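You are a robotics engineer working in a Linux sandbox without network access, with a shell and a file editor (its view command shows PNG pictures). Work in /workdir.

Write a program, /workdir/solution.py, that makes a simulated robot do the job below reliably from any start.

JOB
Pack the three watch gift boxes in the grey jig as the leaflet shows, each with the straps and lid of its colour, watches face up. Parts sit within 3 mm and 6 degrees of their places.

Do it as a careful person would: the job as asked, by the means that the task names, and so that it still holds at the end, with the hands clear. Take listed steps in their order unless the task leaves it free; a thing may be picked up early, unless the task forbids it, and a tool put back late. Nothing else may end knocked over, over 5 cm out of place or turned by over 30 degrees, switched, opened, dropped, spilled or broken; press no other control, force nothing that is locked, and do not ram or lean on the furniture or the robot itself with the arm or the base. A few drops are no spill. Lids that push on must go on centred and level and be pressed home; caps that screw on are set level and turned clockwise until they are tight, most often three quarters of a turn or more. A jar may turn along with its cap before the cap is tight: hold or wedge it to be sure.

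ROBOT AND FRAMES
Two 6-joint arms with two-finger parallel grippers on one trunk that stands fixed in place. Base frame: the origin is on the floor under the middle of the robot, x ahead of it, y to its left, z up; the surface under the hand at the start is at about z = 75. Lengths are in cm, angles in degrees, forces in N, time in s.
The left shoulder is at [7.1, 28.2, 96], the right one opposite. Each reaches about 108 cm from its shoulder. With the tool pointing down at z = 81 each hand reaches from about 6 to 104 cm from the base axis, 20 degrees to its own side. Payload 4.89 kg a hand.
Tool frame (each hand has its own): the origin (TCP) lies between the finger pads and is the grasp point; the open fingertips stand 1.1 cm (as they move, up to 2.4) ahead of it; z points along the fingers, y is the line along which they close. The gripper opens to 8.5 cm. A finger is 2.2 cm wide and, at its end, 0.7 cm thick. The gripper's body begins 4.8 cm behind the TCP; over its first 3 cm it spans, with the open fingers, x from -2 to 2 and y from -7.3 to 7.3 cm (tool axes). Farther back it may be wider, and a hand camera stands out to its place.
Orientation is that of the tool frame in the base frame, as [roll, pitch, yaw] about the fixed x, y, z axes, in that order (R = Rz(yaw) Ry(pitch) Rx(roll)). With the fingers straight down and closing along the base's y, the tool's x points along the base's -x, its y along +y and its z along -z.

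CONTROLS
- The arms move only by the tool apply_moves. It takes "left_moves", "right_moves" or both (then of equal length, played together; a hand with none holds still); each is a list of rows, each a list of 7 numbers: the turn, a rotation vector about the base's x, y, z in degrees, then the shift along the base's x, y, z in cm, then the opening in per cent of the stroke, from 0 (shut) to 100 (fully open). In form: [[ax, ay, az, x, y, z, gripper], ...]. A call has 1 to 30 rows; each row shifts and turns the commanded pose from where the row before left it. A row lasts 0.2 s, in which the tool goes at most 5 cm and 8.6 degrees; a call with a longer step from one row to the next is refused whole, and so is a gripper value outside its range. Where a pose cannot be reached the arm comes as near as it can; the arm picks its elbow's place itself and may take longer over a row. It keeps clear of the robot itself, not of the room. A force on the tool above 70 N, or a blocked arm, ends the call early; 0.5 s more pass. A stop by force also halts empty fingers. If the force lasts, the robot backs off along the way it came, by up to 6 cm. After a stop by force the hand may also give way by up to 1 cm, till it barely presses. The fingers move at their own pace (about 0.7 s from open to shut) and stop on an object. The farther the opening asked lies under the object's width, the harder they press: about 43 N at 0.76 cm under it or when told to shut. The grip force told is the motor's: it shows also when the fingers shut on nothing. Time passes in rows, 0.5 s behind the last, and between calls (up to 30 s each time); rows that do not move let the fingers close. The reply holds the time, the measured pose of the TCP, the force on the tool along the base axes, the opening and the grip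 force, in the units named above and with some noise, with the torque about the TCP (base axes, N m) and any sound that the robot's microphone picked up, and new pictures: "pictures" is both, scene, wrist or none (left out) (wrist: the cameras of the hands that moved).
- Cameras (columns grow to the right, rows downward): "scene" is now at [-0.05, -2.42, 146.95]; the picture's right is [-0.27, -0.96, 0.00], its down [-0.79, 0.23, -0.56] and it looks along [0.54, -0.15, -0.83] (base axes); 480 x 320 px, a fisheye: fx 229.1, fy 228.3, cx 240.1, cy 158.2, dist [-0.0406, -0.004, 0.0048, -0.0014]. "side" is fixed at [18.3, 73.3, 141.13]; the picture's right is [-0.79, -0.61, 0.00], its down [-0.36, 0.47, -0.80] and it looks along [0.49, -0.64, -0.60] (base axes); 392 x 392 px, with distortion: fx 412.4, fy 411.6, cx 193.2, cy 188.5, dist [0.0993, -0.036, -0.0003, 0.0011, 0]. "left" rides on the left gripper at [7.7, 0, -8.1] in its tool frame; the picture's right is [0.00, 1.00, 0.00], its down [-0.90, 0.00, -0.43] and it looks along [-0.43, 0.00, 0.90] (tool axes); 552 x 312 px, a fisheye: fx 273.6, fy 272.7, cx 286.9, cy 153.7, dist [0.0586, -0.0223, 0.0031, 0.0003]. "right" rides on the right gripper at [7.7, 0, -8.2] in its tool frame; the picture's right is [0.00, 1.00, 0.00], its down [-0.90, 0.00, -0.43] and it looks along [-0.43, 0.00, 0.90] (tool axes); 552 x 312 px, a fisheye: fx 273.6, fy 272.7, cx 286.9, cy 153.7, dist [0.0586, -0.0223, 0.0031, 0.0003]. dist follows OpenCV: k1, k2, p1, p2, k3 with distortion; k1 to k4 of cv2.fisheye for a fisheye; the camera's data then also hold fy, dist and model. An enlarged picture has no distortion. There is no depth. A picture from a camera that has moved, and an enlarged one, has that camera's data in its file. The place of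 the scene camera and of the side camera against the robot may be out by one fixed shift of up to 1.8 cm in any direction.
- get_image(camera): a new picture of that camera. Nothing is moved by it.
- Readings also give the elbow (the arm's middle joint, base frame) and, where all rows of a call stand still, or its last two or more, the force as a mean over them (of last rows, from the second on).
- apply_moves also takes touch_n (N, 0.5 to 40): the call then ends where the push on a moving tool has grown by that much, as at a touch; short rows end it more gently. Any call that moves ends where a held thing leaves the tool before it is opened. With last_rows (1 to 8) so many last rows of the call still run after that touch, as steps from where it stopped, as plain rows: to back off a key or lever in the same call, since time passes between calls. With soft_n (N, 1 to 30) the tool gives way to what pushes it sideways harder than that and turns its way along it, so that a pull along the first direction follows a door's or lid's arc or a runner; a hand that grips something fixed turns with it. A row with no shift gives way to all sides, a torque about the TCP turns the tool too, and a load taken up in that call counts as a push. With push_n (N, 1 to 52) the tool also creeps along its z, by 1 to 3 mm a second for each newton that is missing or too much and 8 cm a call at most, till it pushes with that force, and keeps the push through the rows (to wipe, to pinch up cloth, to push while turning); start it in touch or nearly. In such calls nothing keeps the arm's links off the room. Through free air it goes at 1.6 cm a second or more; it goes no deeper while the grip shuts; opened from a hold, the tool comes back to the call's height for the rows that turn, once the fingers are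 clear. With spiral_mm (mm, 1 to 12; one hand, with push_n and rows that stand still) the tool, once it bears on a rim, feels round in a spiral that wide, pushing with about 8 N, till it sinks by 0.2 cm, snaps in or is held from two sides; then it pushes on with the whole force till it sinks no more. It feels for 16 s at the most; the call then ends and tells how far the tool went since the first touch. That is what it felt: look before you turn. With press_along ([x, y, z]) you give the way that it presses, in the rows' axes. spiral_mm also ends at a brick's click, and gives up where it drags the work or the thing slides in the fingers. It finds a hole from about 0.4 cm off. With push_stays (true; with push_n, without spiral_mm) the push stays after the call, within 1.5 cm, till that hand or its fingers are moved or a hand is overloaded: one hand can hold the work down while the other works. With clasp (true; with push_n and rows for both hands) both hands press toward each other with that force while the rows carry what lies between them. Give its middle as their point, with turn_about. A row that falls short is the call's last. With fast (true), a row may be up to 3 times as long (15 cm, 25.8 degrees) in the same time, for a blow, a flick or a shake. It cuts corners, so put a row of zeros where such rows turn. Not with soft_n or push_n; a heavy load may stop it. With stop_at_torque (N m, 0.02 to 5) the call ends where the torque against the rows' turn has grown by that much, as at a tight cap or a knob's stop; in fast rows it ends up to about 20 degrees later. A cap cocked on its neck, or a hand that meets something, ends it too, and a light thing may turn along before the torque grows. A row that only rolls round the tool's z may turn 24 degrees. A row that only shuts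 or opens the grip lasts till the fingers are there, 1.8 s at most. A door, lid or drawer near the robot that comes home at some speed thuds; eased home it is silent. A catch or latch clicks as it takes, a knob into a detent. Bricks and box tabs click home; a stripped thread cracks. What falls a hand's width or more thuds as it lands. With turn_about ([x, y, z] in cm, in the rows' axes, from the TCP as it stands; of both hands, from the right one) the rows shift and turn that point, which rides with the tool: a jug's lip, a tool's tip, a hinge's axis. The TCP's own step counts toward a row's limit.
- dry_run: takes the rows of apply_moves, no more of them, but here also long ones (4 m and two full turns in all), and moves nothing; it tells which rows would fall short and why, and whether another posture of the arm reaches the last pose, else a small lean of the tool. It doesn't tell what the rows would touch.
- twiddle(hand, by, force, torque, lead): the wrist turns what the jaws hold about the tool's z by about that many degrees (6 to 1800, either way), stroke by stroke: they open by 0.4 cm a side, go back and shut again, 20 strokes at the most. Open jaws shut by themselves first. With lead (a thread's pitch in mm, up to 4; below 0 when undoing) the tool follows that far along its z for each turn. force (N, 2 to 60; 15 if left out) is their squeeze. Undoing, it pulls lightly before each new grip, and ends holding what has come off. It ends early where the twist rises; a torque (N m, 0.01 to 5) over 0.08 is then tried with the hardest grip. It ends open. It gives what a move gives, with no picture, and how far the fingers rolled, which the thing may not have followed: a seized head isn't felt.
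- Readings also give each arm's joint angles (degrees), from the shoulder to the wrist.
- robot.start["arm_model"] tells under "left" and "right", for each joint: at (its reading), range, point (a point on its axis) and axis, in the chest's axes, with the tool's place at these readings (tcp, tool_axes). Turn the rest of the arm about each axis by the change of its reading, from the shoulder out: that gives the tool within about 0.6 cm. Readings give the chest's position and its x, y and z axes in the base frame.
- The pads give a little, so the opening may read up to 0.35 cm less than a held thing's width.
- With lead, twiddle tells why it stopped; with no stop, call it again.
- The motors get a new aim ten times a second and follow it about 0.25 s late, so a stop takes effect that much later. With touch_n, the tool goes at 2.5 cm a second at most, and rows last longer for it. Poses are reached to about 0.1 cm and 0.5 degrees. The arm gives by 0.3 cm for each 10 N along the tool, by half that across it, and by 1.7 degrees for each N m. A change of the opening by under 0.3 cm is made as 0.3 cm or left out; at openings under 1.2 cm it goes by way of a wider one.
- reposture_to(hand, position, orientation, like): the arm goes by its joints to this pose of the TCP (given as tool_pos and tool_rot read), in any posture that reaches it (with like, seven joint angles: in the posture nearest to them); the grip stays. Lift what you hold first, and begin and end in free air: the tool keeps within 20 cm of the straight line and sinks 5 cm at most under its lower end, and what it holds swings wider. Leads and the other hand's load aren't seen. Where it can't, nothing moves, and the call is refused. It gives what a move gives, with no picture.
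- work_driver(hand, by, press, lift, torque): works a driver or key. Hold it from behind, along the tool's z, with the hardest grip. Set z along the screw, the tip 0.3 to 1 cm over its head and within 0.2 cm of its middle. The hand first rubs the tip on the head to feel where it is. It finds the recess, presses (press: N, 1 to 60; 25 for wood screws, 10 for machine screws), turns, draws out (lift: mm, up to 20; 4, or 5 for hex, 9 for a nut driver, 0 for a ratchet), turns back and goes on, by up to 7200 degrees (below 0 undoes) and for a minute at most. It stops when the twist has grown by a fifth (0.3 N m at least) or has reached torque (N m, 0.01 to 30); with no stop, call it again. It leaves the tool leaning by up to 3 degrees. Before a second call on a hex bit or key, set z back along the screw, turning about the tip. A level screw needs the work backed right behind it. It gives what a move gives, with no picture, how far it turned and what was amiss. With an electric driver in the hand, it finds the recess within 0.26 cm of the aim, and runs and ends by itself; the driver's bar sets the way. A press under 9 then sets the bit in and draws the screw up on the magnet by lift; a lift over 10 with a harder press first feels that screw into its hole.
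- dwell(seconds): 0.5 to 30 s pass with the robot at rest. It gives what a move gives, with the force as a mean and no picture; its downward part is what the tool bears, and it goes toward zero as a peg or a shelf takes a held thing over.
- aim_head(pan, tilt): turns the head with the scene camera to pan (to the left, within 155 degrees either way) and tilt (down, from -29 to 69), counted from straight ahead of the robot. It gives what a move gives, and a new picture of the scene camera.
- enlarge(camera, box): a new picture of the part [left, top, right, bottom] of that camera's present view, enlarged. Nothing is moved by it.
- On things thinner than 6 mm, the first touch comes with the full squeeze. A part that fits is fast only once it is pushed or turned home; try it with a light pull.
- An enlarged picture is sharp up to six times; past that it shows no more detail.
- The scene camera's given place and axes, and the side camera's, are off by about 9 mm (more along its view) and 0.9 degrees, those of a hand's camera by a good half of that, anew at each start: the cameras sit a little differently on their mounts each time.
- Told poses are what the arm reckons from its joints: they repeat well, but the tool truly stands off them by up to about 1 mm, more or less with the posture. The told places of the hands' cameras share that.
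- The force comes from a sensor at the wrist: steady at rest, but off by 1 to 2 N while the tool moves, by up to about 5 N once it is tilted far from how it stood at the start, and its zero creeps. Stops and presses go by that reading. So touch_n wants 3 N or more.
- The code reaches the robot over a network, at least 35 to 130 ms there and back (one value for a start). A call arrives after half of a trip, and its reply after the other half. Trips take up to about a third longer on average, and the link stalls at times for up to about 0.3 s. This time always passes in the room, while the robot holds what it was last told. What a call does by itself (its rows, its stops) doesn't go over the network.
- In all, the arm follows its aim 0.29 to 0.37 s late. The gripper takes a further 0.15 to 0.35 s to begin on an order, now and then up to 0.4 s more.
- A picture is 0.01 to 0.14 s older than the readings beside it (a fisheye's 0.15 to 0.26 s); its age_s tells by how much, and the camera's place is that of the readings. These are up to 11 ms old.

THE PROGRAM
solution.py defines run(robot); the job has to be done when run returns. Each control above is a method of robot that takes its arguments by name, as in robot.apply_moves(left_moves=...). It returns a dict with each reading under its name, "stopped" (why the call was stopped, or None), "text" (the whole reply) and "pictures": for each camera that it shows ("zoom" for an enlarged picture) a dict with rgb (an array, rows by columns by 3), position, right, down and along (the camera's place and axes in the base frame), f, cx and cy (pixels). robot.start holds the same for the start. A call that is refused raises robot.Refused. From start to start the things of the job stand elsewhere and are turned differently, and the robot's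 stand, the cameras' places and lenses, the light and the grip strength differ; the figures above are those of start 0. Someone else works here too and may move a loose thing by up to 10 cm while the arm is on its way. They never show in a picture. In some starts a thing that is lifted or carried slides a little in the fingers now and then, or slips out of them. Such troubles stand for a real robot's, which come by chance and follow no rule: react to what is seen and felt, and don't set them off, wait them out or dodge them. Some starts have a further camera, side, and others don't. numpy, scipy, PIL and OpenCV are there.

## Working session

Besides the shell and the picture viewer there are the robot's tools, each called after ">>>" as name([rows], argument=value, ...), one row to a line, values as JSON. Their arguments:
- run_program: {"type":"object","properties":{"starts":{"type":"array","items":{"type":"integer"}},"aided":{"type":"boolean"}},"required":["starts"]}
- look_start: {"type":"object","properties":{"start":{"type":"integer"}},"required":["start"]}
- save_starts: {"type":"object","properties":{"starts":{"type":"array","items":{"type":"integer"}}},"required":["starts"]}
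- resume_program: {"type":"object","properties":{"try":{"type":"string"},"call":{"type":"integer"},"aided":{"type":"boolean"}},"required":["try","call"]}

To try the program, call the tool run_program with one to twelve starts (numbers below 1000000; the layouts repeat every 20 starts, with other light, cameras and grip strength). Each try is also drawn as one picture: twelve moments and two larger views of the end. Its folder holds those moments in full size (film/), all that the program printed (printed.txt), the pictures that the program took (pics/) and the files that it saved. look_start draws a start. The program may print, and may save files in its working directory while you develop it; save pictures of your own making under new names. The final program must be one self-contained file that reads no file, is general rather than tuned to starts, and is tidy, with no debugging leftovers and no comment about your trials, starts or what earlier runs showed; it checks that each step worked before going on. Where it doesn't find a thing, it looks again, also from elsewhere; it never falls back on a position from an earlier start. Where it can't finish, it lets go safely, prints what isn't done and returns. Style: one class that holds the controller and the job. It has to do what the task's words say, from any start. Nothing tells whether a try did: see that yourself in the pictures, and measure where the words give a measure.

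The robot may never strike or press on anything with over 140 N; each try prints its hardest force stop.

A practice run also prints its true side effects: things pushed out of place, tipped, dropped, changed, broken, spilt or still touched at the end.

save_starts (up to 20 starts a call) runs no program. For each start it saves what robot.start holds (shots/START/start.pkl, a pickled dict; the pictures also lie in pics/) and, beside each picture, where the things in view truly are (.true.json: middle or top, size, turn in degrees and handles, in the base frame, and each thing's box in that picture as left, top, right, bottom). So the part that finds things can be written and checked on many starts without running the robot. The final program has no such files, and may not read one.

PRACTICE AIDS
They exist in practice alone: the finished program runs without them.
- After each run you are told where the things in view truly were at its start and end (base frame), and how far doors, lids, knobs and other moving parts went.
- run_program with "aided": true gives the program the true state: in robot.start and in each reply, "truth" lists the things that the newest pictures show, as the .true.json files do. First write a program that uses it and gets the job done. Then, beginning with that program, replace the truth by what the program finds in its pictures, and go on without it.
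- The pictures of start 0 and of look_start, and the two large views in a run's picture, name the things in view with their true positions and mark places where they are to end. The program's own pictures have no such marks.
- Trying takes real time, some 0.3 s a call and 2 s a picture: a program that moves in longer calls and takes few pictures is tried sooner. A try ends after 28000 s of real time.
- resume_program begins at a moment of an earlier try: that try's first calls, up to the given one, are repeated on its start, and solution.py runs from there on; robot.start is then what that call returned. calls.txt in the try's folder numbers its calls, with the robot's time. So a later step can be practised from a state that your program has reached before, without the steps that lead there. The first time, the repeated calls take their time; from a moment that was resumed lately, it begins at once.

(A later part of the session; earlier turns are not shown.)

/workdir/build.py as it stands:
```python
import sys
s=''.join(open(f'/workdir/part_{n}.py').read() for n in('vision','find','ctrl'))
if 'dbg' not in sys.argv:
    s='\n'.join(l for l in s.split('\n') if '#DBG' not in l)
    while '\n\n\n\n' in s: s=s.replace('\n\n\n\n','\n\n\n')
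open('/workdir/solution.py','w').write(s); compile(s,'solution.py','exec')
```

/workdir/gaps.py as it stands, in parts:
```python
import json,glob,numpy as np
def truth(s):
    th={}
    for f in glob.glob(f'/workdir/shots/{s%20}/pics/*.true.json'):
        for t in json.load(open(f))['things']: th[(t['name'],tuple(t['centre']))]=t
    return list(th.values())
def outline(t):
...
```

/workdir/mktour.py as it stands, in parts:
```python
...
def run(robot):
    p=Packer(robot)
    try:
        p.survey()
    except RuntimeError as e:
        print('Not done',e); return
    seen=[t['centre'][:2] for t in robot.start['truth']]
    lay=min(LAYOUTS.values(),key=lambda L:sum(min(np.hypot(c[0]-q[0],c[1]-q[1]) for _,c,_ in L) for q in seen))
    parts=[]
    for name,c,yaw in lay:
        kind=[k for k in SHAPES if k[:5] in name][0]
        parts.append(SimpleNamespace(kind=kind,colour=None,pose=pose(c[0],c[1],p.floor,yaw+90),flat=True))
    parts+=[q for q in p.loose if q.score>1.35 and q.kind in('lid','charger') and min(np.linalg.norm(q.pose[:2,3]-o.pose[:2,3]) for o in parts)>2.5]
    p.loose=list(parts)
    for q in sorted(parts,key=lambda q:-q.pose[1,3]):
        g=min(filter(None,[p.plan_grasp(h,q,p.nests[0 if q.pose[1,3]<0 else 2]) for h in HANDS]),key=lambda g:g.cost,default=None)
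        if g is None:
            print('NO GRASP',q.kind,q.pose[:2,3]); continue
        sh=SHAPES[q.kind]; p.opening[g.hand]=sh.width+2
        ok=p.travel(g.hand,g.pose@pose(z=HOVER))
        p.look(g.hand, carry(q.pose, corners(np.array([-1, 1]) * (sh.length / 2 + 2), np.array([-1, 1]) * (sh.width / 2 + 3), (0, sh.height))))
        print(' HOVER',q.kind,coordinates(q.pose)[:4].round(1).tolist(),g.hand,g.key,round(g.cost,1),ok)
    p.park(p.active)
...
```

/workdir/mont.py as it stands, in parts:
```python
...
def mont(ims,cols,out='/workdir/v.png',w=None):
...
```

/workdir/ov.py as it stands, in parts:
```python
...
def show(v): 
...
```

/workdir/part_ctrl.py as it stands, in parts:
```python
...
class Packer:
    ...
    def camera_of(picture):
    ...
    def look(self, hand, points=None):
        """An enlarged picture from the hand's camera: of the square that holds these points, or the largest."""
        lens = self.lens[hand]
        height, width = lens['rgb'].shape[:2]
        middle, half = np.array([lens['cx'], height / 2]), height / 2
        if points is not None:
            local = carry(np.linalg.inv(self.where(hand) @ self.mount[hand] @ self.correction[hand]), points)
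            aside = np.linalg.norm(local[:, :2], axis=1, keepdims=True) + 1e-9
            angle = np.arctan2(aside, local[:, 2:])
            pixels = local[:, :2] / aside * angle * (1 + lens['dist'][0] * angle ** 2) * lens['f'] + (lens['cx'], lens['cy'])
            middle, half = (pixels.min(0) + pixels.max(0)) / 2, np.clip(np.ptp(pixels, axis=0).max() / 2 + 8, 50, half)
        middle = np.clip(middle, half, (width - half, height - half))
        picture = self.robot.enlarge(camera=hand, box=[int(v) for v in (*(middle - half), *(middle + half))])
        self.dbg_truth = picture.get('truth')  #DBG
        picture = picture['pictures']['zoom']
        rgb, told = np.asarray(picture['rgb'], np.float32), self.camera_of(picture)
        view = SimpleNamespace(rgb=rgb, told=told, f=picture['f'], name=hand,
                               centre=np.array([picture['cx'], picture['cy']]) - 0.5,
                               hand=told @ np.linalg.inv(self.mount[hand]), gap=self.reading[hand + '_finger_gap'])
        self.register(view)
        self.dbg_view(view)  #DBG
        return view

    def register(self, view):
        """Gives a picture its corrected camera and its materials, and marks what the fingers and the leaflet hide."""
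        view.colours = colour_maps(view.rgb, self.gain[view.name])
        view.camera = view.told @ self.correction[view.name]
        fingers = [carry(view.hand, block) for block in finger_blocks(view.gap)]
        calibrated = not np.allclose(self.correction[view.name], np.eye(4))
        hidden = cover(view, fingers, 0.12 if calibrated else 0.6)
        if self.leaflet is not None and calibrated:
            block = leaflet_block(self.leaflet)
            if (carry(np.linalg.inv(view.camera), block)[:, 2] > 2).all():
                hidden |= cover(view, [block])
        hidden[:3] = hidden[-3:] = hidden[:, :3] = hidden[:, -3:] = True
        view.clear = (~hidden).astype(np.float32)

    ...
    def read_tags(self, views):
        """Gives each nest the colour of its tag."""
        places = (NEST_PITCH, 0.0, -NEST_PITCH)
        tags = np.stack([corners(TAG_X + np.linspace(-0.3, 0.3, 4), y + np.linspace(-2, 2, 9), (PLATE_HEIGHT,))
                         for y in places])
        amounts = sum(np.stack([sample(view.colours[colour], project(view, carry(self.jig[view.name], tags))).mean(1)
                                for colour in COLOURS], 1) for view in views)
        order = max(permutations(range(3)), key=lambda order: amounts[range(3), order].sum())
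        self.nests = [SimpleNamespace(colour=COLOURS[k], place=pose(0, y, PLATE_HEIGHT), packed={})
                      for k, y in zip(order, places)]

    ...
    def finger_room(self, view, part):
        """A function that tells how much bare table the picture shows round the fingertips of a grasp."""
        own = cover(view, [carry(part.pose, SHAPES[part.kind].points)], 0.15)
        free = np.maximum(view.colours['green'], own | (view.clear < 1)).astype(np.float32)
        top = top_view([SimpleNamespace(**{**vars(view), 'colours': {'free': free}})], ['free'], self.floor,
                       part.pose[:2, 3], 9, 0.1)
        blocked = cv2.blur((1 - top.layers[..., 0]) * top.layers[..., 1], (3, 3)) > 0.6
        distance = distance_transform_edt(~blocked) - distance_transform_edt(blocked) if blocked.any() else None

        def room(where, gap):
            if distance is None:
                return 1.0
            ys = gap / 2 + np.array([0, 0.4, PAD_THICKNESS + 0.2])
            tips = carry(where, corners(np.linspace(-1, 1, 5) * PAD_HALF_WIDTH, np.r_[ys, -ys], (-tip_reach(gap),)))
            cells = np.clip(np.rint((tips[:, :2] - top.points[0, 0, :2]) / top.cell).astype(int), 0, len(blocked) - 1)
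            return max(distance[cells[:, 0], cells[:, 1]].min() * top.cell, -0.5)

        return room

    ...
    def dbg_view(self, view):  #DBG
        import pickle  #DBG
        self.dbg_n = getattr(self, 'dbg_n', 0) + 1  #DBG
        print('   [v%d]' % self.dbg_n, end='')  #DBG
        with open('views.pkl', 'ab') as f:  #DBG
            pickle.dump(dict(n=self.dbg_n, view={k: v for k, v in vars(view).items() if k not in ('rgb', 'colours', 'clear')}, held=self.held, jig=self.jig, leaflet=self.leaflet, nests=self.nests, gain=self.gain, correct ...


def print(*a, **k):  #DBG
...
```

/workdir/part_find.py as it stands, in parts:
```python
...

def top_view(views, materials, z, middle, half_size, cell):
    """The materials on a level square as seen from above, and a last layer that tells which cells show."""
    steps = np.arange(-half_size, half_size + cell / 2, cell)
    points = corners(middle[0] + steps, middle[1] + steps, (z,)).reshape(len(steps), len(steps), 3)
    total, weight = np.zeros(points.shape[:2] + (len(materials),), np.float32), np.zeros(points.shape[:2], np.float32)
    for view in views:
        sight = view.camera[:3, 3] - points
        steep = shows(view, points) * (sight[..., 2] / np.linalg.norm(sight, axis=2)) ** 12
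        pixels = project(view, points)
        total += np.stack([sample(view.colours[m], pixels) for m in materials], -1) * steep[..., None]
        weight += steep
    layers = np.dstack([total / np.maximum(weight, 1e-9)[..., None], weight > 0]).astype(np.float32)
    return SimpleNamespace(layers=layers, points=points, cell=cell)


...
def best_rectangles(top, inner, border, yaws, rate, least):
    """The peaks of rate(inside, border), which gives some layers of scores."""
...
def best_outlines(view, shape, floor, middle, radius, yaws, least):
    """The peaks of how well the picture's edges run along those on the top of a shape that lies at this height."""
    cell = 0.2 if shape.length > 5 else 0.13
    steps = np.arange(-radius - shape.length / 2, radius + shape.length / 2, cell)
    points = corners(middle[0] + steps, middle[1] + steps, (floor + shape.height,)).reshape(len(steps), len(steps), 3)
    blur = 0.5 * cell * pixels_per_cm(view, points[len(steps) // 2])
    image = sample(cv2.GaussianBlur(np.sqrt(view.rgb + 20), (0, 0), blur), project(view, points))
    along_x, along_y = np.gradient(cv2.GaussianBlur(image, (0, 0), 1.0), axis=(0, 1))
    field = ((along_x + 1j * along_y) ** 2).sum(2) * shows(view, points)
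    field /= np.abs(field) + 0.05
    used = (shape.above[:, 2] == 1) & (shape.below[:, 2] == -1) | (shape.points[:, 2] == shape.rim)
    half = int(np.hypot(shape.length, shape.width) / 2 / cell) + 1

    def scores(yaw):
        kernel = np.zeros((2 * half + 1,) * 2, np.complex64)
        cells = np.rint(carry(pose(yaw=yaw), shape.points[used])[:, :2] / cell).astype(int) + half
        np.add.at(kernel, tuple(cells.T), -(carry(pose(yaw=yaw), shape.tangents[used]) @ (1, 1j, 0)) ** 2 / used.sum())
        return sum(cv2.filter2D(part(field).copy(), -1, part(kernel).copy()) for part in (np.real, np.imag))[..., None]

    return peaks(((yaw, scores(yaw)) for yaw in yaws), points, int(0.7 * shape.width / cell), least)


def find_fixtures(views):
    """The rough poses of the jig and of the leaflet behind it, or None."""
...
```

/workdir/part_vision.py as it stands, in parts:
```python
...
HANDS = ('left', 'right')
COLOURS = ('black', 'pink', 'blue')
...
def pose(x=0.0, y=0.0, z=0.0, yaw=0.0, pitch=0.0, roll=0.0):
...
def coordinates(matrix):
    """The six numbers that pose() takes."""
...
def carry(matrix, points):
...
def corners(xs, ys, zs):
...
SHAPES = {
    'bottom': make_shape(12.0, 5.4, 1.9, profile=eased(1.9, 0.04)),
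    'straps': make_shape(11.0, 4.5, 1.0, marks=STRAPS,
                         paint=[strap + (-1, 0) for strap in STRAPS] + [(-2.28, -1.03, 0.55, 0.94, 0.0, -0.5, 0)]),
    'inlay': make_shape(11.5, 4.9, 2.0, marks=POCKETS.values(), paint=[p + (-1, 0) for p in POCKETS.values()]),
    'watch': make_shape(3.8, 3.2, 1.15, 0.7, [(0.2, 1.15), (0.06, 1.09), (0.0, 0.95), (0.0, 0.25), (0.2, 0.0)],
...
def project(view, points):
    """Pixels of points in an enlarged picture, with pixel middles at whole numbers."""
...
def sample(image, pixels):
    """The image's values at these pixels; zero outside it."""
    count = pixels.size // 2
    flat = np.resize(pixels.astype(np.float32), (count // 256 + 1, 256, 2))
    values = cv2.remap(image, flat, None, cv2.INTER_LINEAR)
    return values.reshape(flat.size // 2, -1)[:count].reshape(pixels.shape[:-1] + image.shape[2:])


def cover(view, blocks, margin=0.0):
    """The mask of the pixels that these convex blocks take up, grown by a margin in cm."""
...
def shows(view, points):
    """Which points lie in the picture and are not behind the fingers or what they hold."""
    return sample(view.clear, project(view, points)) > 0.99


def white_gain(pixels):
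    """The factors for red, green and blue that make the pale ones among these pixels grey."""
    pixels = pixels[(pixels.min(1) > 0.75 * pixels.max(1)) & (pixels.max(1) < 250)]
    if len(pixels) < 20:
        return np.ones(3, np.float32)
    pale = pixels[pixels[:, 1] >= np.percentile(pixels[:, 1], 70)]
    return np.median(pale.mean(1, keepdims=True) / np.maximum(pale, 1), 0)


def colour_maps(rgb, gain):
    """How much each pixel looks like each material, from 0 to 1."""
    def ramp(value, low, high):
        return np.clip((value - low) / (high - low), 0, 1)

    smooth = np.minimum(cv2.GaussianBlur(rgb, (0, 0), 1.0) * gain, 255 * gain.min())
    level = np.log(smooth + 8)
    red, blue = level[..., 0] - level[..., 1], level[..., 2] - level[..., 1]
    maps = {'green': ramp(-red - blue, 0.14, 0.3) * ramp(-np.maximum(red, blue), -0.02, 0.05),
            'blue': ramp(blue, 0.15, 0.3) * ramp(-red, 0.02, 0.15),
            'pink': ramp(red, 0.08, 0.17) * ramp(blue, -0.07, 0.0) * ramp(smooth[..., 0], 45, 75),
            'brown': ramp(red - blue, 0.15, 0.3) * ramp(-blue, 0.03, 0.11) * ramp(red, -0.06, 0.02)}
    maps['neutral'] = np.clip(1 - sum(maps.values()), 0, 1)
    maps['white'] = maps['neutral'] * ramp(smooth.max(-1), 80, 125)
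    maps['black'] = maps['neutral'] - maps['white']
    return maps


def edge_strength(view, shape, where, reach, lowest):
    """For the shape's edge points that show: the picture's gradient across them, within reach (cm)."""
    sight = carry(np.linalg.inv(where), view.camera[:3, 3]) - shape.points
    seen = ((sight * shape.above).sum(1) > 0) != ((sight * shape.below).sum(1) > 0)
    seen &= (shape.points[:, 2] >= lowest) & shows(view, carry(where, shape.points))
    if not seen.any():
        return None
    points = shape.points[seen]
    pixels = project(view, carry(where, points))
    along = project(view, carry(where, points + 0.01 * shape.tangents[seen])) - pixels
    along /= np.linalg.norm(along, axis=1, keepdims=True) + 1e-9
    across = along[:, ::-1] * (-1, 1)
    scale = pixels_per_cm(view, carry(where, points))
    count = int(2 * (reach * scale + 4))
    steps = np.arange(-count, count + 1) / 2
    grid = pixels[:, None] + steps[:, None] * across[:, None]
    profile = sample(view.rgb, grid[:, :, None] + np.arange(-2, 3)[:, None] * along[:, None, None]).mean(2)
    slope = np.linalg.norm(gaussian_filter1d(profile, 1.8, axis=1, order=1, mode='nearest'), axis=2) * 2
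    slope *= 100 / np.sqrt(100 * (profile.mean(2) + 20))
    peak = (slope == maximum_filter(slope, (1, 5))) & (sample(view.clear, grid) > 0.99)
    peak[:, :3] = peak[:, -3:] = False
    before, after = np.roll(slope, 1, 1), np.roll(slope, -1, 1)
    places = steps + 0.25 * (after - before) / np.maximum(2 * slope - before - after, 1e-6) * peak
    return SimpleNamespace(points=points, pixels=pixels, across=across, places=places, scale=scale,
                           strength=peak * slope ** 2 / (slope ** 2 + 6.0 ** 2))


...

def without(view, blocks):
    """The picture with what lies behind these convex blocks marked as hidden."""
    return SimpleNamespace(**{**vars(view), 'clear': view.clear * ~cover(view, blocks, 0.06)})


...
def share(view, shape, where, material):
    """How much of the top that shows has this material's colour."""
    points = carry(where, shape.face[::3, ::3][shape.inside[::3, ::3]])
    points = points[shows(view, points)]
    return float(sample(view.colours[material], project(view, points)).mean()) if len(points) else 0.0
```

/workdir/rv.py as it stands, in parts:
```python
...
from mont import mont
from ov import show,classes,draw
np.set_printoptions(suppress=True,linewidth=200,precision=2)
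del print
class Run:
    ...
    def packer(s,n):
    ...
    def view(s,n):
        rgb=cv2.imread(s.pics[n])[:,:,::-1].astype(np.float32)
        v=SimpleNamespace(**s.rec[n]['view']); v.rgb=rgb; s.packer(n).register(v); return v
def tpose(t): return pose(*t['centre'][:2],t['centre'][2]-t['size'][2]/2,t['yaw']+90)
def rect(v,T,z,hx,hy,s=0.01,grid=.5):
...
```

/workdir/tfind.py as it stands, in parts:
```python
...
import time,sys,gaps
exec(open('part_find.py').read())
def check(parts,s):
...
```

>>> run_program(starts=[104,105,106,107,108,109,110,111,112,113,114,115], aided=true)

```text
start 104: the simulator could not run this start; take another

start 105: the program crashed; ended at 162 s after 67 calls; force stops 0; side effects: none; picture: runs/012_start105/film.png
truly, at the start (base frame, cm): black box bottom middle [59.7, 25.0, 75.9], turned -73.0 degrees; black strap pack middle [63.0, -53.0, 75.5], turned 109.0 degrees; brown box inlay middle [94.8, -33.4, 76.0], turned -78.0 degrees; finished smartwatch middle [58.8, -7.4, 75.6], turned 139.0 degrees; round white charger middle [61.1, 0.4, 75.5], turned 50.0 degrees; black box lid middle [81.7, 36.9, 76.2], turned 138.0 degrees; pink box bottom middle [60.0, 44.4, 75.9], turned -1.0 degrees; pink strap pack middle [73.2, -27.9, 75.5], turned 73.0 degrees; brown box inlay middle [73.6, -47.2, 76.0], turned 174.0 degrees; finished smartwatch middle [61.1, -26.0, 75.6], turned 71.0 degrees; round white charger middle [91.0, -1.2, 75.5], turned -172.0 degrees; pink box lid middle [79.5, 17.5, 76.2], turned -90.0 degrees; blue box bottom middle [59.9, 12.5, 75.9], turned -113.0 degrees; blue strap pack middle [61.1, -41.5, 75.5], turned 66.0 degrees; brown box inlay middle [90.1, -46.3, 76.0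], turned -129.0 degrees; finished smartwatch middle [62.3, -15.5, 75.6], turned -103.0 degrees
truly, at the end (base frame, cm): black box bottom middle [59.7, 25.0, 75.9], turned -73.0 degrees; black strap pack middle [63.0, -53.0, 75.5], turned 109.0 degrees; brown box inlay middle [94.8, -33.4, 76.0], turned -78.0 degrees; finished smartwatch middle [58.8, -7.4, 75.6], turned 139.0 degrees; round white charger middle [61.1, 0.4, 75.5], turned 50.0 degrees; black box lid middle [81.7, 36.9, 76.2], turned 138.0 degrees; pink box bottom middle [60.0, 44.4, 75.9], turned -1.0 degrees; pink strap pack middle [73.2, -27.9, 75.5], turned 73.0 degrees; brown box inlay middle [73.6, -47.2, 76.0], turned 174.0 degrees; finished smartwatch middle [61.1, -26.0, 75.6], turned 71.0 degrees; round white charger middle [91.0, -1.2, 75.5], turned -172.0 degrees; pink box lid middle [79.5, 17.5, 76.2], turned -90.0 degrees; blue box bottom middle [59.9, 12.5, 75.9], turned -113.0 degrees; blue strap pack middle [61.1, -41.5, 75.5], turned 66.0 degrees; brown box inlay middle [90.1, -46.3, 76.0], turned -129.0 degrees; finished smartwatch middle [62.3, -15.5, 75.6], turned -103.0 degrees
Traceback (most recent call last):
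  File "solution.py", line 1416, in run
    g=min(filter(None,[p.plan_grasp(h,q,p.nests[0 if q.pose[1,3]<0 else 2]) for h in HANDS]),key=lambda g:g.cost,default=None)
                       ~~~~~~~~~~~~^^^^^^^^^^^^^^^^^^^^^^^^^^^^^^^^^^^^^^^^
  File "solution.py", line 1024, in plan_grasp
    seat = self.seat_of(hand, nest, part.kind)
  File "solution.py", line 1186, in seat_of
    x, y, _, yaw, _, _ = coordinates(self.base_of(hand, nest, kind) if base is None else base)
                                     ~~~~~~~~~~~~^^^^^^^^^^^^^^^^^^
  File "solution.py", line 1182, in base_of
    return self.jig[hand] @ (nest.packed[on] if on else nest.place)
                             ~~~~~~~~~~~^^^^
KeyError: 'inlay'

start 106: the simulator could not run this start; take another

start 107: the simulator could not run this start; take another

start 108: the simulator could not run this start; take another

start 109: the program crashed; ended at 192 s after 93 calls; force stops 0; side effects: none; picture: runs/012_start109/film.png
truly, at the start (base frame, cm): black box bottom middle [51.5, 43.3, 75.9], turned -59.0 degrees; black strap pack middle [52.6, -34.1, 75.5], turned 130.0 degrees; brown box inlay middle [75.0, -11.2, 76.0], turned 88.0 degrees; finished smartwatch middle [53.5, 21.0, 75.6], turned -9.0 degrees; round white charger middle [43.3, 14.4, 75.5], turned -103.0 degrees; black box lid middle [80.2, 44.4, 76.2], turned 29.0 degrees; pink box bottom middle [49.0, 61.8, 75.9], turned 142.0 degrees; pink strap pack middle [49.4, -5.1, 75.5], turned -9.0 degrees; brown box inlay middle [75.4, -21.1, 76.0], turned -83.0 degrees; finished smartwatch middle [49.1, 8.1, 75.6], turned -149.0 degrees; round white charger middle [56.5, 0.3, 75.5], turned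 168.0 degrees; pink box lid middle [78.3, 26.5, 76.2], turned -2.0 degrees; blue box bottom middle [52.7, 31.5, 75.9], turned -101.0 degrees; blue strap pack middle [48.1, -22.7, 75.5], turned -113.0 degrees; brown box inlay middle [74.6, -31.9, 76.0], turned -43.0 degrees; finished smartwatch middle [59.7, -14.7, 75.6], turned 118.0 degrees
truly, at the end (base frame, cm): black box bottom middle [51.5, 43.3, 75.9], turned -59.0 degrees; black strap pack middle [52.6, -34.1, 75.5], turned 130.0 degrees; brown box inlay middle [75.0, -11.2, 76.0], turned 88.0 degrees; finished smartwatch middle [53.5, 21.0, 75.6], turned -9.0 degrees; round white charger middle [43.3, 14.4, 75.5], turned -103.0 degrees; black box lid middle [80.2, 44.4, 76.2], turned 29.0 degrees; pink box bottom middle [49.0, 61.8, 75.9], turned 142.0 degrees; pink strap pack middle [49.4, -5.1, 75.5], turned -9.0 degrees; brown box inlay middle [75.4, -21.1, 76.0], turned -83.0 degrees; finished smartwatch middle [49.1, 8.1, 75.6], turned -149.0 degrees; round white charger middle [56.5, 0.3, 75.5], turned 168.0 degrees; pink box lid middle [78.3, 26.5, 76.2], turned -2.0 degrees; blue box bottom middle [52.7, 31.5, 75.9], turned -101.0 degrees; blue strap pack middle [48.1, -22.7, 75.5], turned -113.0 degrees; brown box inlay middle [74.6, -31.9, 76.0], turned -43.0 degrees; finished smartwatch middle [59.7, -14.7, 75.6], turned 118.0 degrees
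Traceback (most recent call last):
  File "solution.py", line 1416, in run
    g=min(filter(None,[p.plan_grasp(h,q,p.nests[0 if q.pose[1,3]<0 else 2]) for h in HANDS]),key=lambda g:g.cost,default=None)
                       ~~~~~~~~~~~~^^^^^^^^^^^^^^^^^^^^^^^^^^^^^^^^^^^^^^^^
  File "solution.py", line 1024, in plan_grasp
    seat = self.seat_of(hand, nest, part.kind)
  File "solution.py", line 1186, in seat_of
    x, y, _, yaw, _, _ = coordinates(self.base_of(hand, nest, kind) if base is None else base)
                                     ~~~~~~~~~~~~^^^^^^^^^^^^^^^^^^
  File "solution.py", line 1182, in base_of
    return self.jig[hand] @ (nest.packed[on] if on else nest.place)
                             ~~~~~~~~~~~^^^^
KeyError: 'inlay'

start 110: the simulator could not run this start; take another

start 111: the program crashed; ended at 123 s after 65 calls; force stops 0; side effects: none; picture: runs/012_start111/film.png
truly, at the start (base frame, cm): black box bottom middle [55.7, 31.3, 75.9], turned -81.0 degrees; black strap pack middle [60.0, -47.3, 75.5], turned 172.0 degrees; brown box inlay middle [81.5, -22.0, 76.0], turned -92.0 degrees; finished smartwatch middle [55.0, -0.5, 75.6], turned -128.0 degrees; round white charger middle [54.6, 9.0, 75.5], turned 108.0 degrees; black box lid middle [88.4, 35.9, 76.2], turned 38.0 degrees; pink box bottom middle [56.8, 48.3, 75.9], turned 172.0 degrees; pink strap pack middle [59.7, -23.3, 75.5], turned -107.0 degrees; brown box inlay middle [75.7, -31.0, 76.0], turned -103.0 degrees; finished smartwatch middle [85.3, 4.1, 75.6], turned -10.0 degrees; round white charger middle [54.0, 21.3, 75.5], turned -122.0 degrees; pink box lid middle [73.3, 50.4, 76.2], turned -62.0 degrees; blue box bottom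 middle [62.3, 18.6, 75.9], turned 164.0 degrees; blue strap pack middle [58.8, -31.7, 75.5], turned 96.0 degrees; brown box inlay middle [82.1, -44.4, 76.0], turned -42.0 degrees; finished smartwatch middle [57.9, -15.0, 75.6], turned -104.0 degrees
truly, at the end (base frame, cm): black box bottom middle [55.7, 31.3, 75.9], turned -81.0 degrees; black strap pack middle [60.0, -47.3, 75.5], turned 172.0 degrees; brown box inlay middle [81.5, -22.0, 76.0], turned -92.0 degrees; finished smartwatch middle [55.0, -0.5, 75.6], turned -128.0 degrees; round white charger middle [54.6, 9.0, 75.5], turned 108.0 degrees; black box lid middle [88.4, 35.9, 76.2], turned 38.0 degrees; pink box bottom middle [56.8, 48.3, 75.9], turned 172.0 degrees; pink strap pack middle [59.7, -23.3, 75.5], turned -107.0 degrees; brown box inlay middle [75.7, -31.0, 76.0], turned -103.0 degrees; finished smartwatch middle [85.3, 4.1, 75.6], turned -10.0 degrees; round white charger middle [54.0, 21.3, 75.5], turned -122.0 degrees; pink box lid middle [73.3, 50.4, 76.2], turned -62.0 degrees; blue box bottom middle [62.3, 18.6, 75.9], turned 164.0 degrees; blue strap pack middle [58.8, -31.7, 75.5], turned 96.0 degrees; brown box inlay middle [82.1, -44.4, 76.0], turned -42.0 degrees; finished smartwatch middle [57.9, -15.0, 75.6], turned -104.0 degrees
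Traceback (most recent call last):
  File "solution.py", line 1416, in run
    g=min(filter(None,[p.plan_grasp(h,q,p.nests[0 if q.pose[1,3]<0 else 2]) for h in HANDS]),key=lambda g:g.cost,default=None)
                       ~~~~~~~~~~~~^^^^^^^^^^^^^^^^^^^^^^^^^^^^^^^^^^^^^^^^
  File "solution.py", line 1024, in plan_grasp
    seat = self.seat_of(hand, nest, part.kind)
  File "solution.py", line 1186, in seat_of
    x, y, _, yaw, _, _ = coordinates(self.base_of(hand, nest, kind) if base is None else base)
                                     ~~~~~~~~~~~~^^^^^^^^^^^^^^^^^^
  File "solution.py", line 1182, in base_of
    return self.jig[hand] @ (nest.packed[on] if on else nest.place)
                             ~~~~~~~~~~~^^^^
KeyError: 'inlay'

start 112: the simulator could not run this start; take another

start 113: the simulator could not run this start; take another

start 114: the simulator could not run this start; take another

start 115: the simulator could not run this start; take another
```

```bash
cd /workdir; ls -la runs/ | tail -15; ls runs/012_start104 2>/dev/null | head; for s in 105 109 111; do cut -c1-420 runs/012_start$s/log.txt | sed 's/ *\[v[0-9]*\]//g'; done; free -g; nproc
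```

```text
drwxr-xr-x  4 agent agent 4096 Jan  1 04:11 010_start1
drwxr-xr-x  4 agent agent 4096 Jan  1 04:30 011_start3
drwxr-xr-x  4 agent agent 4096 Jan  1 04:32 011_start5
drwxr-xr-x  4 agent agent 4096 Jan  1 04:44 012_start104
drwxr-xr-x  4 agent agent 4096 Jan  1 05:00 012_start105
drwxr-xr-x  4 agent agent 4096 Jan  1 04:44 012_start106
drwxr-xr-x  4 agent agent 4096 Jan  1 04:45 012_start107
drwxr-xr-x  4 agent agent 4096 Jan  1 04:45 012_start108
drwxr-xr-x  4 agent agent 4096 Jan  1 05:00 012_start109
drwxr-xr-x  4 agent agent 4096 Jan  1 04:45 012_start110
drwxr-xr-x  4 agent agent 4096 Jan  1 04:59 012_start111
drwxr-xr-x  4 agent agent 4096 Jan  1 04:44 012_start112
drwxr-xr-x  4 agent agent 4096 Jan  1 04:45 012_start113
drwxr-xr-x  4 agent agent 4096 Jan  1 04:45 012_start114
drwxr-xr-x  4 agent agent 4096 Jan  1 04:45 012_start115
log.txt
pics
printed.txt
solution.py
views.pkl
fixtures [77.5 -4.8 75.   0.   0.   0. ] [98.3 -6.5 75.   2.   0.   0. ]
calibration right [-0.04  0.04 -0.16 -0.04  0.06 -0.    0.02 -0.25 -0.05] 0.89 [77.57 -5.05 74.97 -0.05  0.    0.  ]
gain [1.0080931 0.9931071 0.9984787]
calibration left [-0.32 -0.19 -0.78  0.35  0.05 -0.08 -0.05 -0.3  -0.08] 0.88 [77.5  -5.1  75.02 -0.08  0.    0.  ]
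gain [1.0258303  0.9903634  0.98470134]
leaflet [98.1 -6.6 75.   1.8  0.   0. ] 17 inl(74,-47) lidpin(79,17) strpin(73,-28) inl(90,-46) cha(89,-25) cha(61,0) strblu(61,-42) lidblu(98,24) cha(91,-1) strbla(63,-53) botpin(60,44) wat(61,-26) botblu(60,12) lidbla(82,37) wat(59,-8) wat(62,-16) botbla(60,25)
 HOVER bottom [60.0, 44.4, 75.0, 89.0] left (0, -2, 0) 1.8 True
fixtures [67.9 10.8 75.   0.   0.   0. ] [86.3  4.7 75.  -8.   0.   0. ]
calibration right [ 0.28 -0.11 -0.9   0.49  0.33  0.19 -0.42 -0.73 -0.04] 0.83 [67.53 10.07 75.01 -0.04  0.    0.  ]
gain [1.0277864  0.99722856 0.97636944]
calibration left [-0.55 -0.42  0.35  0.07 -0.45  0.31 -0.42 -0.67 -0.08] 0.9 [67.53 10.13 74.97 -0.08  0.    0.  ]
gain [0.9787489 1.008073  1.0143192]
leaflet [86.   5.3 75.  -7.2  0.   0. ] 18 lidblu(64,56) lidpin(78,27) inl(75,-11) inl(75,-21) strpin(49,-5) inl(75,-32) lidbla(80,44) strblu(48,-23) wat(60,-15) wat(54,21) wat(49,8) botblu(53,32) botpin(49,62) strbla(53,-34) cha(43,15) cha(57,1) botbla(51,43) cha(60,-22)
 HOVER bottom [49.0, 61.8, 75.0, -128.0] left (180, 0, 0) -0.2 True
fixtures [72.7 -0.4 75.   0.   0.   0. ] [90.7 -6.3 75.   6.   0.   0. ]
calibration right [ 0.04 -0.35 -0.36 -0.05 -0.09 -0.02 -0.31  0.35  0.  ] 0.87 [72.44 -0.05 75.02  0.    0.    0.  ]
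gain [1.0090797 1.0116558 0.9798043]
calibration left [ 0.19  0.02  0.39 -0.23  0.34 -0.14 -0.3   0.46 -0.01] 0.88 [72.45  0.06 74.98 -0.01  0.    0.  ]
gain [1.0548469 1.0093104 0.9422248]
leaflet [90.6 -5.7 75.   4.3  0.   0. ] 18 lidblu(75,35) lidpin(73,51) inl(82,-45) inl(76,-31) strpin(60,-23) inl(81,-22) cha(49,14) cha(54,22) cha(54,9) strbla(60,-47) botpin(56,48) botblu(62,19) wat(55,-0) strblu(59,-32) wat(58,-15) lidbla(88,36) wat(85,4) botbla(56,31)
               total        used        free      shared  buff/cache   available
Mem:               3           0           3           0           0           3
Swap:              0           0           0
2
```

```bash
cd /workdir && for s in 104 106 107 108 110 112 113 114 115; do echo $s $(ls runs/012_start$s/pics | wc -l) $(tail -c 200 runs/012_start$s/printed.txt | tr '\n' ' ') $(tail -c 100 runs/012_start$s/log.txt | tr '\n' ' '); done; ls -la --time-style=full-iso runs/012_start105/pics | tail -4;  ls -la --time-style=full-iso runs/012_start104/ ; dmesg 2>/dev/null | tail -5; cat /sys/fs/cgroup/memory.events /sys/fs/cgroup/memory.max /sys/fs/cgroup/memory.peak 2>/dev/null
```

```text
104 58 21] [v22] [v23] [v24]fixtures [67.5 9.6 75. 0. 0. 0. ] [82.7 -1.2 75. 0. 0. 0. ]
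106 62 24]fixtures [67.5 0.4 75. 0. 0. 0. ] [87.1 -0.5 75. 2. 0. 0. ] [v25] [v26] [v27]
107 44 . 75. 0. 0. 0. ] [77.1 -5.8 75. 4. 0. 0. ] [v13] [v14] [v15] [v16] [v17]
108 42 67.9 -10.4 75. 0. 0. 0. ] [84.3 -8.8 75. 0. 0. 0. ] [v13] [v14] [v15] [v16]
110 30 [v1] [v2] [v3] [v4] [v5] [v6] [v7] [v8] [v9] [v10]
112 52 [62.38 -4.88 75.03 0.1 0. 0. ] gain [0.9823196 1.0192815 0.9987569] [v20] [v21] [v22]
113 46 [v7] [v8] [v9] [v10] [v11] [v12] [v13] [v14] [v15] [v16] [v17] [v18] [v19]
114 32 [v1] [v2] [v3] [v4] [v5] [v6] [v7] [v8] [v9] [v10] [v11] [v12]
115 32 [v11] [v12]fixtures [ 61.9 -10. 75. 0. 0. 0. ] [ 81.5 -14.1 75. -8. 0. 0. ]
-rw-r--r-- 1 agent agent    191 1970-01-01 00:00:00.000000000 +0000 077_zoom.json
-rw-r--r-- 1 agent agent 374158 1970-01-01 00:00:00.000000000 +0000 077_zoom.png
-rw-r--r-- 1 agent agent    194 1970-01-01 00:00:00.000000000 +0000 085_zoom.json
-rw-r--r-- 1 agent agent 358125 1970-01-01 00:00:00.000000000 +0000 085_zoom.png
total 196
drwxr-xr-x  4 agent agent  4096 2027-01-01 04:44:25.462573155 +0000 .
drwxr-xr-x 27 agent agent  4096 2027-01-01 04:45:28.730575824 +0000 ..
drwxr-xr-x  2 agent agent  4096 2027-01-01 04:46:37.234578713 +0000 .link
-rw-r--r--  1 agent agent   256 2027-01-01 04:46:20.090577990 +0000 log.txt
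drwxr-xr-x  2 agent agent  4096 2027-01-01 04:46:31.010578450 +0000 pics
-rw-r--r--  1 agent agent     0 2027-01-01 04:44:14.996391624 +0000 printed.txt
-rw-r--r--  1 agent agent 93258 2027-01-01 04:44:14.588697413 +0000 solution.py
-rw-r--r--  1 agent agent 81816 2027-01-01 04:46:19.030577945 +0000 views.pkl
```

```bash
cd /workdir
cat > ed.py <<'E'
V,F,C='part_vision.py','part_find.py','part_ctrl.py'
def sub(f,a,b,c=1):
    s=open(f).read(); assert s.count(a)>=1,(f,a); open(f,'w').write(s.replace(a,b) if c==0 else s.replace(a,b,c))
def between(f,a,b,new):
    """replace from the start of a up to (not including) b"""
    s=open(f).read(); i=s.index(a); j=s.index(b,i+len(a)) if b else len(s); open(f,'w').write(s[:i]+new+s[j:])
E
python3 - <<'E'
from ed import *
sub(V,"values = cv2.remap(image, flat, None, cv2.INTER_LINEAR)","values = cv2.remap(image, flat, None, cv2.INTER_LINEAR).astype(np.float32)")
sub(V,"return sample(view.clear, project(view, points)) > 0.99","return sample(view.clear, project(view, points)) == 255")
sub(V,"(sample(view.clear, grid) > 0.99)","(sample(view.clear, grid) == 255)")
sub(V,'''def colour_maps(rgb, gain):
    """How much each pixel looks like each material, from 0 to 1."""''','''def materials(view, points):
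    """How much the picture looks like each material at these points, from 0 to 1."""''')
sub(V,"smooth = np.minimum(cv2.GaussianBlur(rgb, (0, 0), 1.0) * gain, 255 * gain.min())","smooth = np.minimum(sample(view.smooth, project(view, points)) * view.gain, 255 * view.gain.min())")
sub(V,"return float(sample(view.colours[material], project(view, points)).mean()) if","return float(materials(view, points)[material].mean()) if")
sub(V,"pixels = pixels[(pixels.min(1) > 0.75 * pixels.max(1)) & (pixels.max(1) < 250)]","pixels = pixels[(pixels.min(1) > 0.75 * pixels.max(1)) & (pixels.max(1) < 250)].astype(np.float32)")
sub(F,"def top_view(views, materials, z, middle, half_size, cell):","def top_view(views, names, z, middle, half_size, cell):")
sub(F,"(len(materials),)","(len(names),)")
sub(F,'''        pixels = project(view, points)
        total += np.stack([sample(view.colours[m], pixels) for m in materials], -1) * steep[..., None]''','''        amounts = materials(view, points)
        total += np.stack([amounts[name] for name in names], -1) * steep[..., None]''')
sub(F,"np.sqrt(view.rgb + 20)","np.sqrt(view.rgb + np.float32(20))")
sub(C,"rgb, told = np.asarray(picture['rgb'], np.float32), self.camera_of(picture)","rgb, told = np.asarray(picture['rgb'], np.uint8), self.camera_of(picture)")
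sub(C,"SimpleNamespace(rgb=rgb, told=told,","SimpleNamespace(rgb=rgb, smooth=cv2.GaussianBlur(rgb, (0, 0), 1.0), told=told,")
sub(C,'''"""Gives a picture its corrected camera and its materials, and marks what the fingers and the leaflet hide."""
        view.colours = colour_maps(view.rgb, self.gain[view.name])
''','''"""Gives a picture its corrected camera and colours, and marks what the fingers and the leaflet hide."""
        view.gain = self.gain[view.name]
''')
sub(C,"view.clear = (~hidden).astype(np.float32)","view.clear = np.uint8(255) * ~hidden")
sub(C,'''        amounts = sum(np.stack([sample(view.colours[colour], project(view, carry(self.jig[view.name], tags))).mean(1)
                                for colour in COLOURS], 1) for view in views)''','''        amounts = sum(np.stack([materials(view, carry(self.jig[view.name], tags))[colour].mean(1) for colour in COLOURS], 1)
                      for view in views[:3])''')
between(C,"        own = cover(view, [carry(part.pose","        def room(","""        cell, steps = 0.1, np.arange(-9, 9, 0.1)
        points = (corners(steps, steps, (self.floor,)) + (*part.pose[:2, 3], 0)).reshape(len(steps), len(steps), 3)
        judged = shows(without(view, [carry(part.pose, SHAPES[part.kind].points)], 0.15), points)
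        blocked = cv2.blur((1 - materials(view, points)['green']) * judged, (3, 3)) > 0.6
        distance = distance_transform_edt(~blocked) - distance_transform_edt(blocked) if blocked.any() else None

""")
sub(C,"(tips[:, :2] - top.points[0, 0, :2]) / top.cell)","(tips[:, :2] - points[0, 0, :2]) / cell)")
sub(C,".min() * top.cell, -0.5)",".min() * cell, -0.5)")
sub(V,"def without(view, blocks):","def without(view, blocks, margin=0.06):")
sub(V,"~cover(view, blocks, 0.06)","~cover(view, blocks, margin)")
sub(C,"('rgb', 'colours', 'clear')","('rgb', 'smooth', 'clear')")
sub('rv.py',"rgb=cv2.imread(s.pics[n])[:,:,::-1].astype(np.float32)","rgb=cv2.imread(s.pics[n])[:,:,::-1].copy()")
sub('rv.py',"v.rgb=rgb;","v.rgb=rgb; v.smooth=cv2.GaussianBlur(rgb,(0,0),1.0);")
sub('rv.py',"from ov import show,classes,draw\n","")
sub('rv.py',"def tpose(t)",'''def show(v,g=1): 
    im=(255*(v.rgb[:,:,::-1]/255)**g).astype(np.uint8).copy()
    c,_=cv2.findContours((v.clear<128).astype(np.uint8),0,1);cv2.drawContours(im,c,-1,(0,255,255),1);return im
def classes(v):
    col={'green':(0,90,0),'blue':(255,60,0),'pink':(180,100,255),'brown':(0,130,200),'white':(255,255,255),'black':(0,0,0)}
    Y,X=np.indices(v.rgb.shape[:2]); P=carry(v.camera,np.dstack([(X-v.centre[0])/v.f,(Y-v.centre[1])/v.f,X*0+1])*10); m=materials(v,P)
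    return np.clip(sum(m[k][...,None]*np.array(c) for k,c in col.items()),0,255).astype(np.uint8)
def draw(im,v,shape,T,col=(0,0,255),k=1):
    s=carry(np.linalg.inv(T),v.camera[:3,3])-shape.points
    seen=((s*shape.above).sum(1)>0)!=((s*shape.below).sum(1)>0)
    for u in project(v,carry(T,shape.points[seen])):
        u=(u+.5)*k-.5
        if abs(u).max()<5000: cv2.circle(im,(int(round(u[0]*8)),int(round(u[1]*8))),8,col,-1,cv2.LINE_AA,3)
def tpose(t)''')
sub('mktour.py',"    p.loose=list(parts)\n","    p.loose=list(parts)\n    p.base_of=lambda hand,nest,kind: p.jig[hand]@nest.place\n")
E
python3 build.py dbg; cat > t2.py <<'E'
from rv import *
ims=[]
for name in ('012_start104','012_start106','012_start109'):
    R=Run(name); vs=[]
    for n in range(1,13):
        v=R.view(n); p=R.packer(n); p.correction={h:np.eye(4) for h in HANDS}; p.leaflet=None; p.register(v); vs.append(v)
    top=top_view(vs,['green'],75.3,(68,0),60,.4)
    ims.append(np.dstack([top.layers[...,0]*0,top.layers[...,0]*255,255-top.layers[...,1]*255]).astype(np.uint8)[::-1,::-1])
    def apart(inside, around):
        green_inside, green_around = (m[..., :1] / np.maximum(m[..., 1:], 0.1) for m in (inside, around))
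        return (green_around - 2 * green_inside) * (inside[..., 1:] > 0.6)
    for l in (.2,.4,.6,.8): print(l,np.array(best_rectangles(top, (15.4, 28.9), 2.0, range(-30, 31, 2), apart, l)).round(1).tolist(),np.array(best_rectangles(top, (5.0, 42.0), 1.6, range(-30, 31, 2), apart, l)).round(1).tolist())
mont(ims,3,w=500)
E
python3 t2.py
```

```text
0.2 [[0.0, 118.4, 48.4, 0.0], [0.0, 66.8, 9.6, 0.0], [0.0, 118.0, -47.2, 0.0], [0.0, 90.0, 6.0, 0.0], [0.0, 90.0, -8.4, 0.0], [0.0, 117.2, 18.4, -2.0], [0.0, 33.2, 45.6, 0.0], [0.0, 33.2, 20.4, 0.0], [0.0, 32.0, -32.4, 0.0], [0.0, 102.0, -9.2, -6.0], [0.0, 102.0, 6.8, 6.0]] [[0.0, 85.2, -1.2, 0.0], [0.0, 113.2, 52.0, 0.0], [0.0, 37.2, -28.4, 0.0], [0.0, 38.4, 39.2, 0.0], [0.0, 38.4, 31.6, 0.0], [0.0, 38.4, 17.2, 0.0], [0.0, 112.8, -47.2, 0.0], [0.0, 37.2, -39.2, 0.0], [0.0, 38.0, 0.4, -2.0], [0.0, 38.0, 7.2, -2.0], [0.0, 37.6, -7.2, -2.0], [0.0, 112.8, -35.2, 0.0], [0.0, 112.8, -34.8, 0.0], [0.0, 112.8, -34.4, 0.0], [0.0, 112.8, -34.0, 0.0], [0.0, 112.8, -33.6, 0.0], [0.0, 112.8, -33.2, 0.0], [0.0, 112.8, -32.8, 0.0], [0.0, 112.8, -32.4, 0.0], [0.0, 112.8, -32.0, 0.0], [0.0, 112.8, -31.6, 0.0], [0.0, 112.8, -31.2, 0.0], [0.0, 112.8, -30.8, 0.0], [0.0, 112.8, -30.4, 0.0], [0.0, 112.8, -30.0, 0.0], [0.0, 112.8, -29.6, 0.0], [0.0, 112.8, -29.2, 0.0], [0.0, 112.8, -28.8, 0.0], [0.0, 112.8, -28.4, 0.0], [0.0, 116.8, 38.8, 16.0]]
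0.4 [[0.0, 118.4, 48.4, 0.0], [0.0, 66.8, 9.6, 0.0], [0.0, 118.0, -47.2, 0.0], [0.0, 90.0, 6.0, 0.0], [0.0, 90.0, -8.4, 0.0]] [[0.0, 85.2, -1.2, 0.0], [0.0, 113.2, 52.0, 0.0], [0.0, 37.2, -28.4, 0.0], [0.0, 38.4, 39.2, 0.0]]
0.6 [[0.0, 118.4, 48.4, 0.0], [0.0, 66.8, 9.6, 0.0], [0.0, 118.0, -47.2, 0.0]] []
0.8 [[0.0, 118.4, 48.4, 0.0], [0.0, 66.8, 9.6, 0.0]] []
0.2 [[0.0, 117.6, 46.8, 0.0], [0.0, 66.8, 0.4, 0.0], [0.0, 119.2, -47.2, 0.0], [0.0, 94.4, 6.4, 4.0], [0.0, 95.2, -8.4, 2.0], [0.0, 33.2, -45.6, 0.0], [0.0, 32.8, 45.6, 0.0], [0.0, 116.8, 16.0, -4.0], [0.0, 32.8, 16.4, 0.0], [0.0, 117.2, -22.0, 8.0]] [[0.0, 114.0, -53.2, 0.0], [0.0, 112.4, 52.8, 0.0], [0.0, 89.6, -0.8, 2.0], [0.0, 114.0, -46.8, 0.0], [0.0, 112.4, 44.8, 0.0], [0.0, 38.4, -39.2, 0.0], [0.0, 38.4, -46.0, 0.0], [0.0, 38.0, 40.8, 0.0], [0.0, 38.0, 22.8, 0.0], [0.0, 38.0, -7.2, 0.0], [0.0, 71.6, -6.0, 0.0]]
0.4 [[0.0, 117.6, 46.8, 0.0], [0.0, 66.8, 0.4, 0.0], [0.0, 119.2, -47.2, 0.0], [0.0, 94.4, 6.4, 4.0], [0.0, 95.2, -8.4, 2.0]] [[0.0, 114.0, -53.2, 0.0], [0.0, 112.4, 52.8, 0.0], [0.0, 89.6, -0.8, 2.0], [0.0, 114.0, -46.8, 0.0], [0.0, 112.4, 44.8, 0.0], [0.0, 38.4, -39.2, 0.0], [0.0, 38.4, -46.0, 0.0], [0.0, 38.0, 40.8, 0.0], [0.0, 38.0, 22.8, 0.0]]
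0.6 [[0.0, 117.6, 46.8, 0.0], [0.0, 66.8, 0.4, 0.0], [0.0, 119.2, -47.2, 0.0]] []
0.8 [[0.0, 117.6, 46.8, 0.0], [0.0, 66.8, 0.4, 0.0], [0.0, 119.2, -47.2, 0.0]] []
0.2 [[0.0, 119.2, 47.2, 0.0], [0.0, 67.2, 10.8, 0.0], [0.0, 118.0, -48.4, 2.0], [0.0, 118.0, -34.4, 0.0], [0.0, 93.2, -2.8, -8.0], [0.0, 95.6, 14.0, -6.0], [0.0, 117.2, -16.8, 6.0], [0.0, 33.6, 45.6, 0.0], [0.0, 33.6, 33.2, 0.0], [0.0, 33.6, 33.6, 0.0], [0.0, 33.6, -24.8, 0.0]] [[0.0, 114.4, 52.8, 0.0], [0.0, 114.4, 53.2, 0.0], [0.0, 114.4, 53.6, 0.0], [0.0, 114.4, 54.0, 0.0], [0.0, 38.8, 39.2, 0.0], [0.0, 88.8, 4.4, -8.0], [0.0, 38.8, 32.0, 0.0], [0.0, 38.8, -8.4, 0.0], [0.0, 38.8, -28.8, 0.0], [0.0, 113.2, -39.6, 0.0], [0.0, 112.8, -54.4, 0.0], [0.0, 113.2, -26.8, 0.0], [0.0, 113.2, -35.2, 0.0], [0.0, 113.2, -34.8, 0.0], [0.0, 113.2, -34.4, 0.0], [0.0, 113.2, -34.0, 0.0], [0.0, 113.2, -33.6, 0.0], [0.0, 113.2, -33.2, 0.0], [0.0, 113.2, -32.8, 0.0], [0.0, 113.2, -32.4, 0.0], [0.0, 113.2, -32.0, 0.0], [0.0, 113.2, -31.6, 0.0], [0.0, 113.2, -31.2, 0.0], [0.0, 113.2, -30.8, 0.0], [0.0, 113.2, -30.4, 0.0], [0.0, 113.2, -30.0, 0.0], [0.0, 113.2, -29.6, 0.0], [0.0, 38.8, -39.2, 0.0], [0.0, 72.4, 4.8, 0.0], [0.0, 117.6, 39.2, 14.0], [0.0, 109.2, -55.2, -20.0], [0.0, 70.8, 14.4, -28.0]]
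0.4 [[0.0, 119.2, 47.2, 0.0], [0.0, 67.2, 10.8, 0.0], [0.0, 118.0, -48.4, 2.0], [0.0, 118.0, -34.4, 0.0], [0.0, 93.2, -2.8, -8.0], [0.0, 95.6, 14.0, -6.0], [0.0, 117.2, -16.8, 6.0]] [[0.0, 114.4, 52.8, 0.0], [0.0, 114.4, 53.2, 0.0], [0.0, 114.4, 53.6, 0.0], [0.0, 114.4, 54.0, 0.0], [0.0, 38.8, 39.2, 0.0], [0.0, 88.8, 4.4, -8.0], [0.0, 38.8, 32.0, 0.0]]
0.6 [[0.0, 119.2, 47.2, 0.0], [0.0, 67.2, 10.8, 0.0], [0.0, 118.0, -48.4, 2.0]] []
0.8 [[0.0, 119.2, 47.2, 0.0]] []
```

View /workdir/v.png

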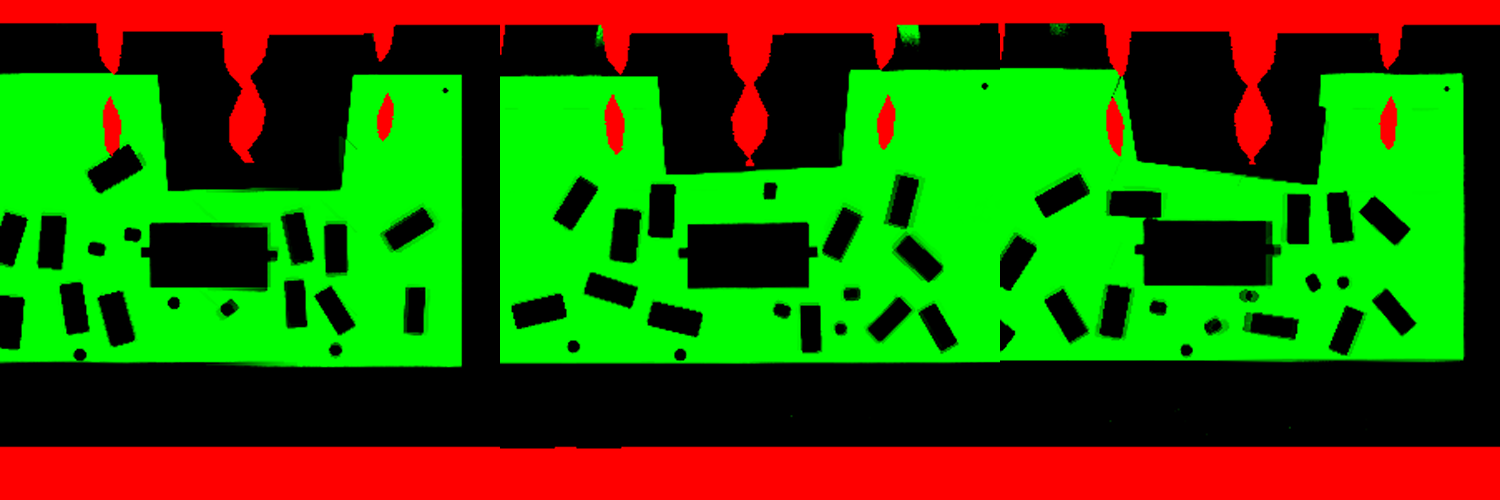

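```bash
cd /workdir && python3 - <<'E'
from ed import *
between(F,"    def apart(inside, around):","    for _, x, y, yaw in best_rectangles(top, (15.4","""    def apart(inside, around):
        return around[..., :1] - 2 * inside[..., :1] - (1 - inside[..., 1:])

""")
E
python3 build.py dbg; cat > t2.py <<'E'
from rv import *
for name in sorted(glob.glob('runs/012*')):
    R=Run(name[5:]); vs=[]
    if len(R)<13: continue
    for n in range(1,13):
        v=R.view(n); p=R.packer(n); p.correction={h:np.eye(4) for h in HANDS}; p.leaflet=None; p.register(v); vs.append(v)
    top=top_view(vs,['green'],75.3,(68,0),60,.4)
    apart=lambda inside,around: around[..., :1] - 2 * inside[..., :1] - (1 - inside[..., 1:])
    print(name,[len(best_rectangles(top, (15.4, 28.9), 2.0, range(-30, 31, 2), apart, l)) for l in (.3,.4,.5,.6,.7,.8)],[coordinates(f)[[0,1,3]] for f in find_fixtures(vs)])
E
python3 t2.py; rm -rf runs/012_*; python3 mktour.py
```

```text
runs/012_start104 [6, 1, 1, 1, 1, 1] [array([67.55,  9.6 ,  0.  ]), array([82.7, -1.2,  0. ])]Traceback (most recent call last):
  File "/workdir/t2.py", line 9, in <module>
    print(name,[len(best_rectangles(top, (15.4, 28.9), 2.0, range(-30, 31, 2), apart, l)) for l in (.3,.4,.5,.6,.7,.8)],[coordinates(f)[[0,1,3]] for f in find_fixtures(vs)])
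                                                                                                                                                          ~~~~~~~~~~~~~^^^^
TypeError: 'NoneType' object is not iterable
```

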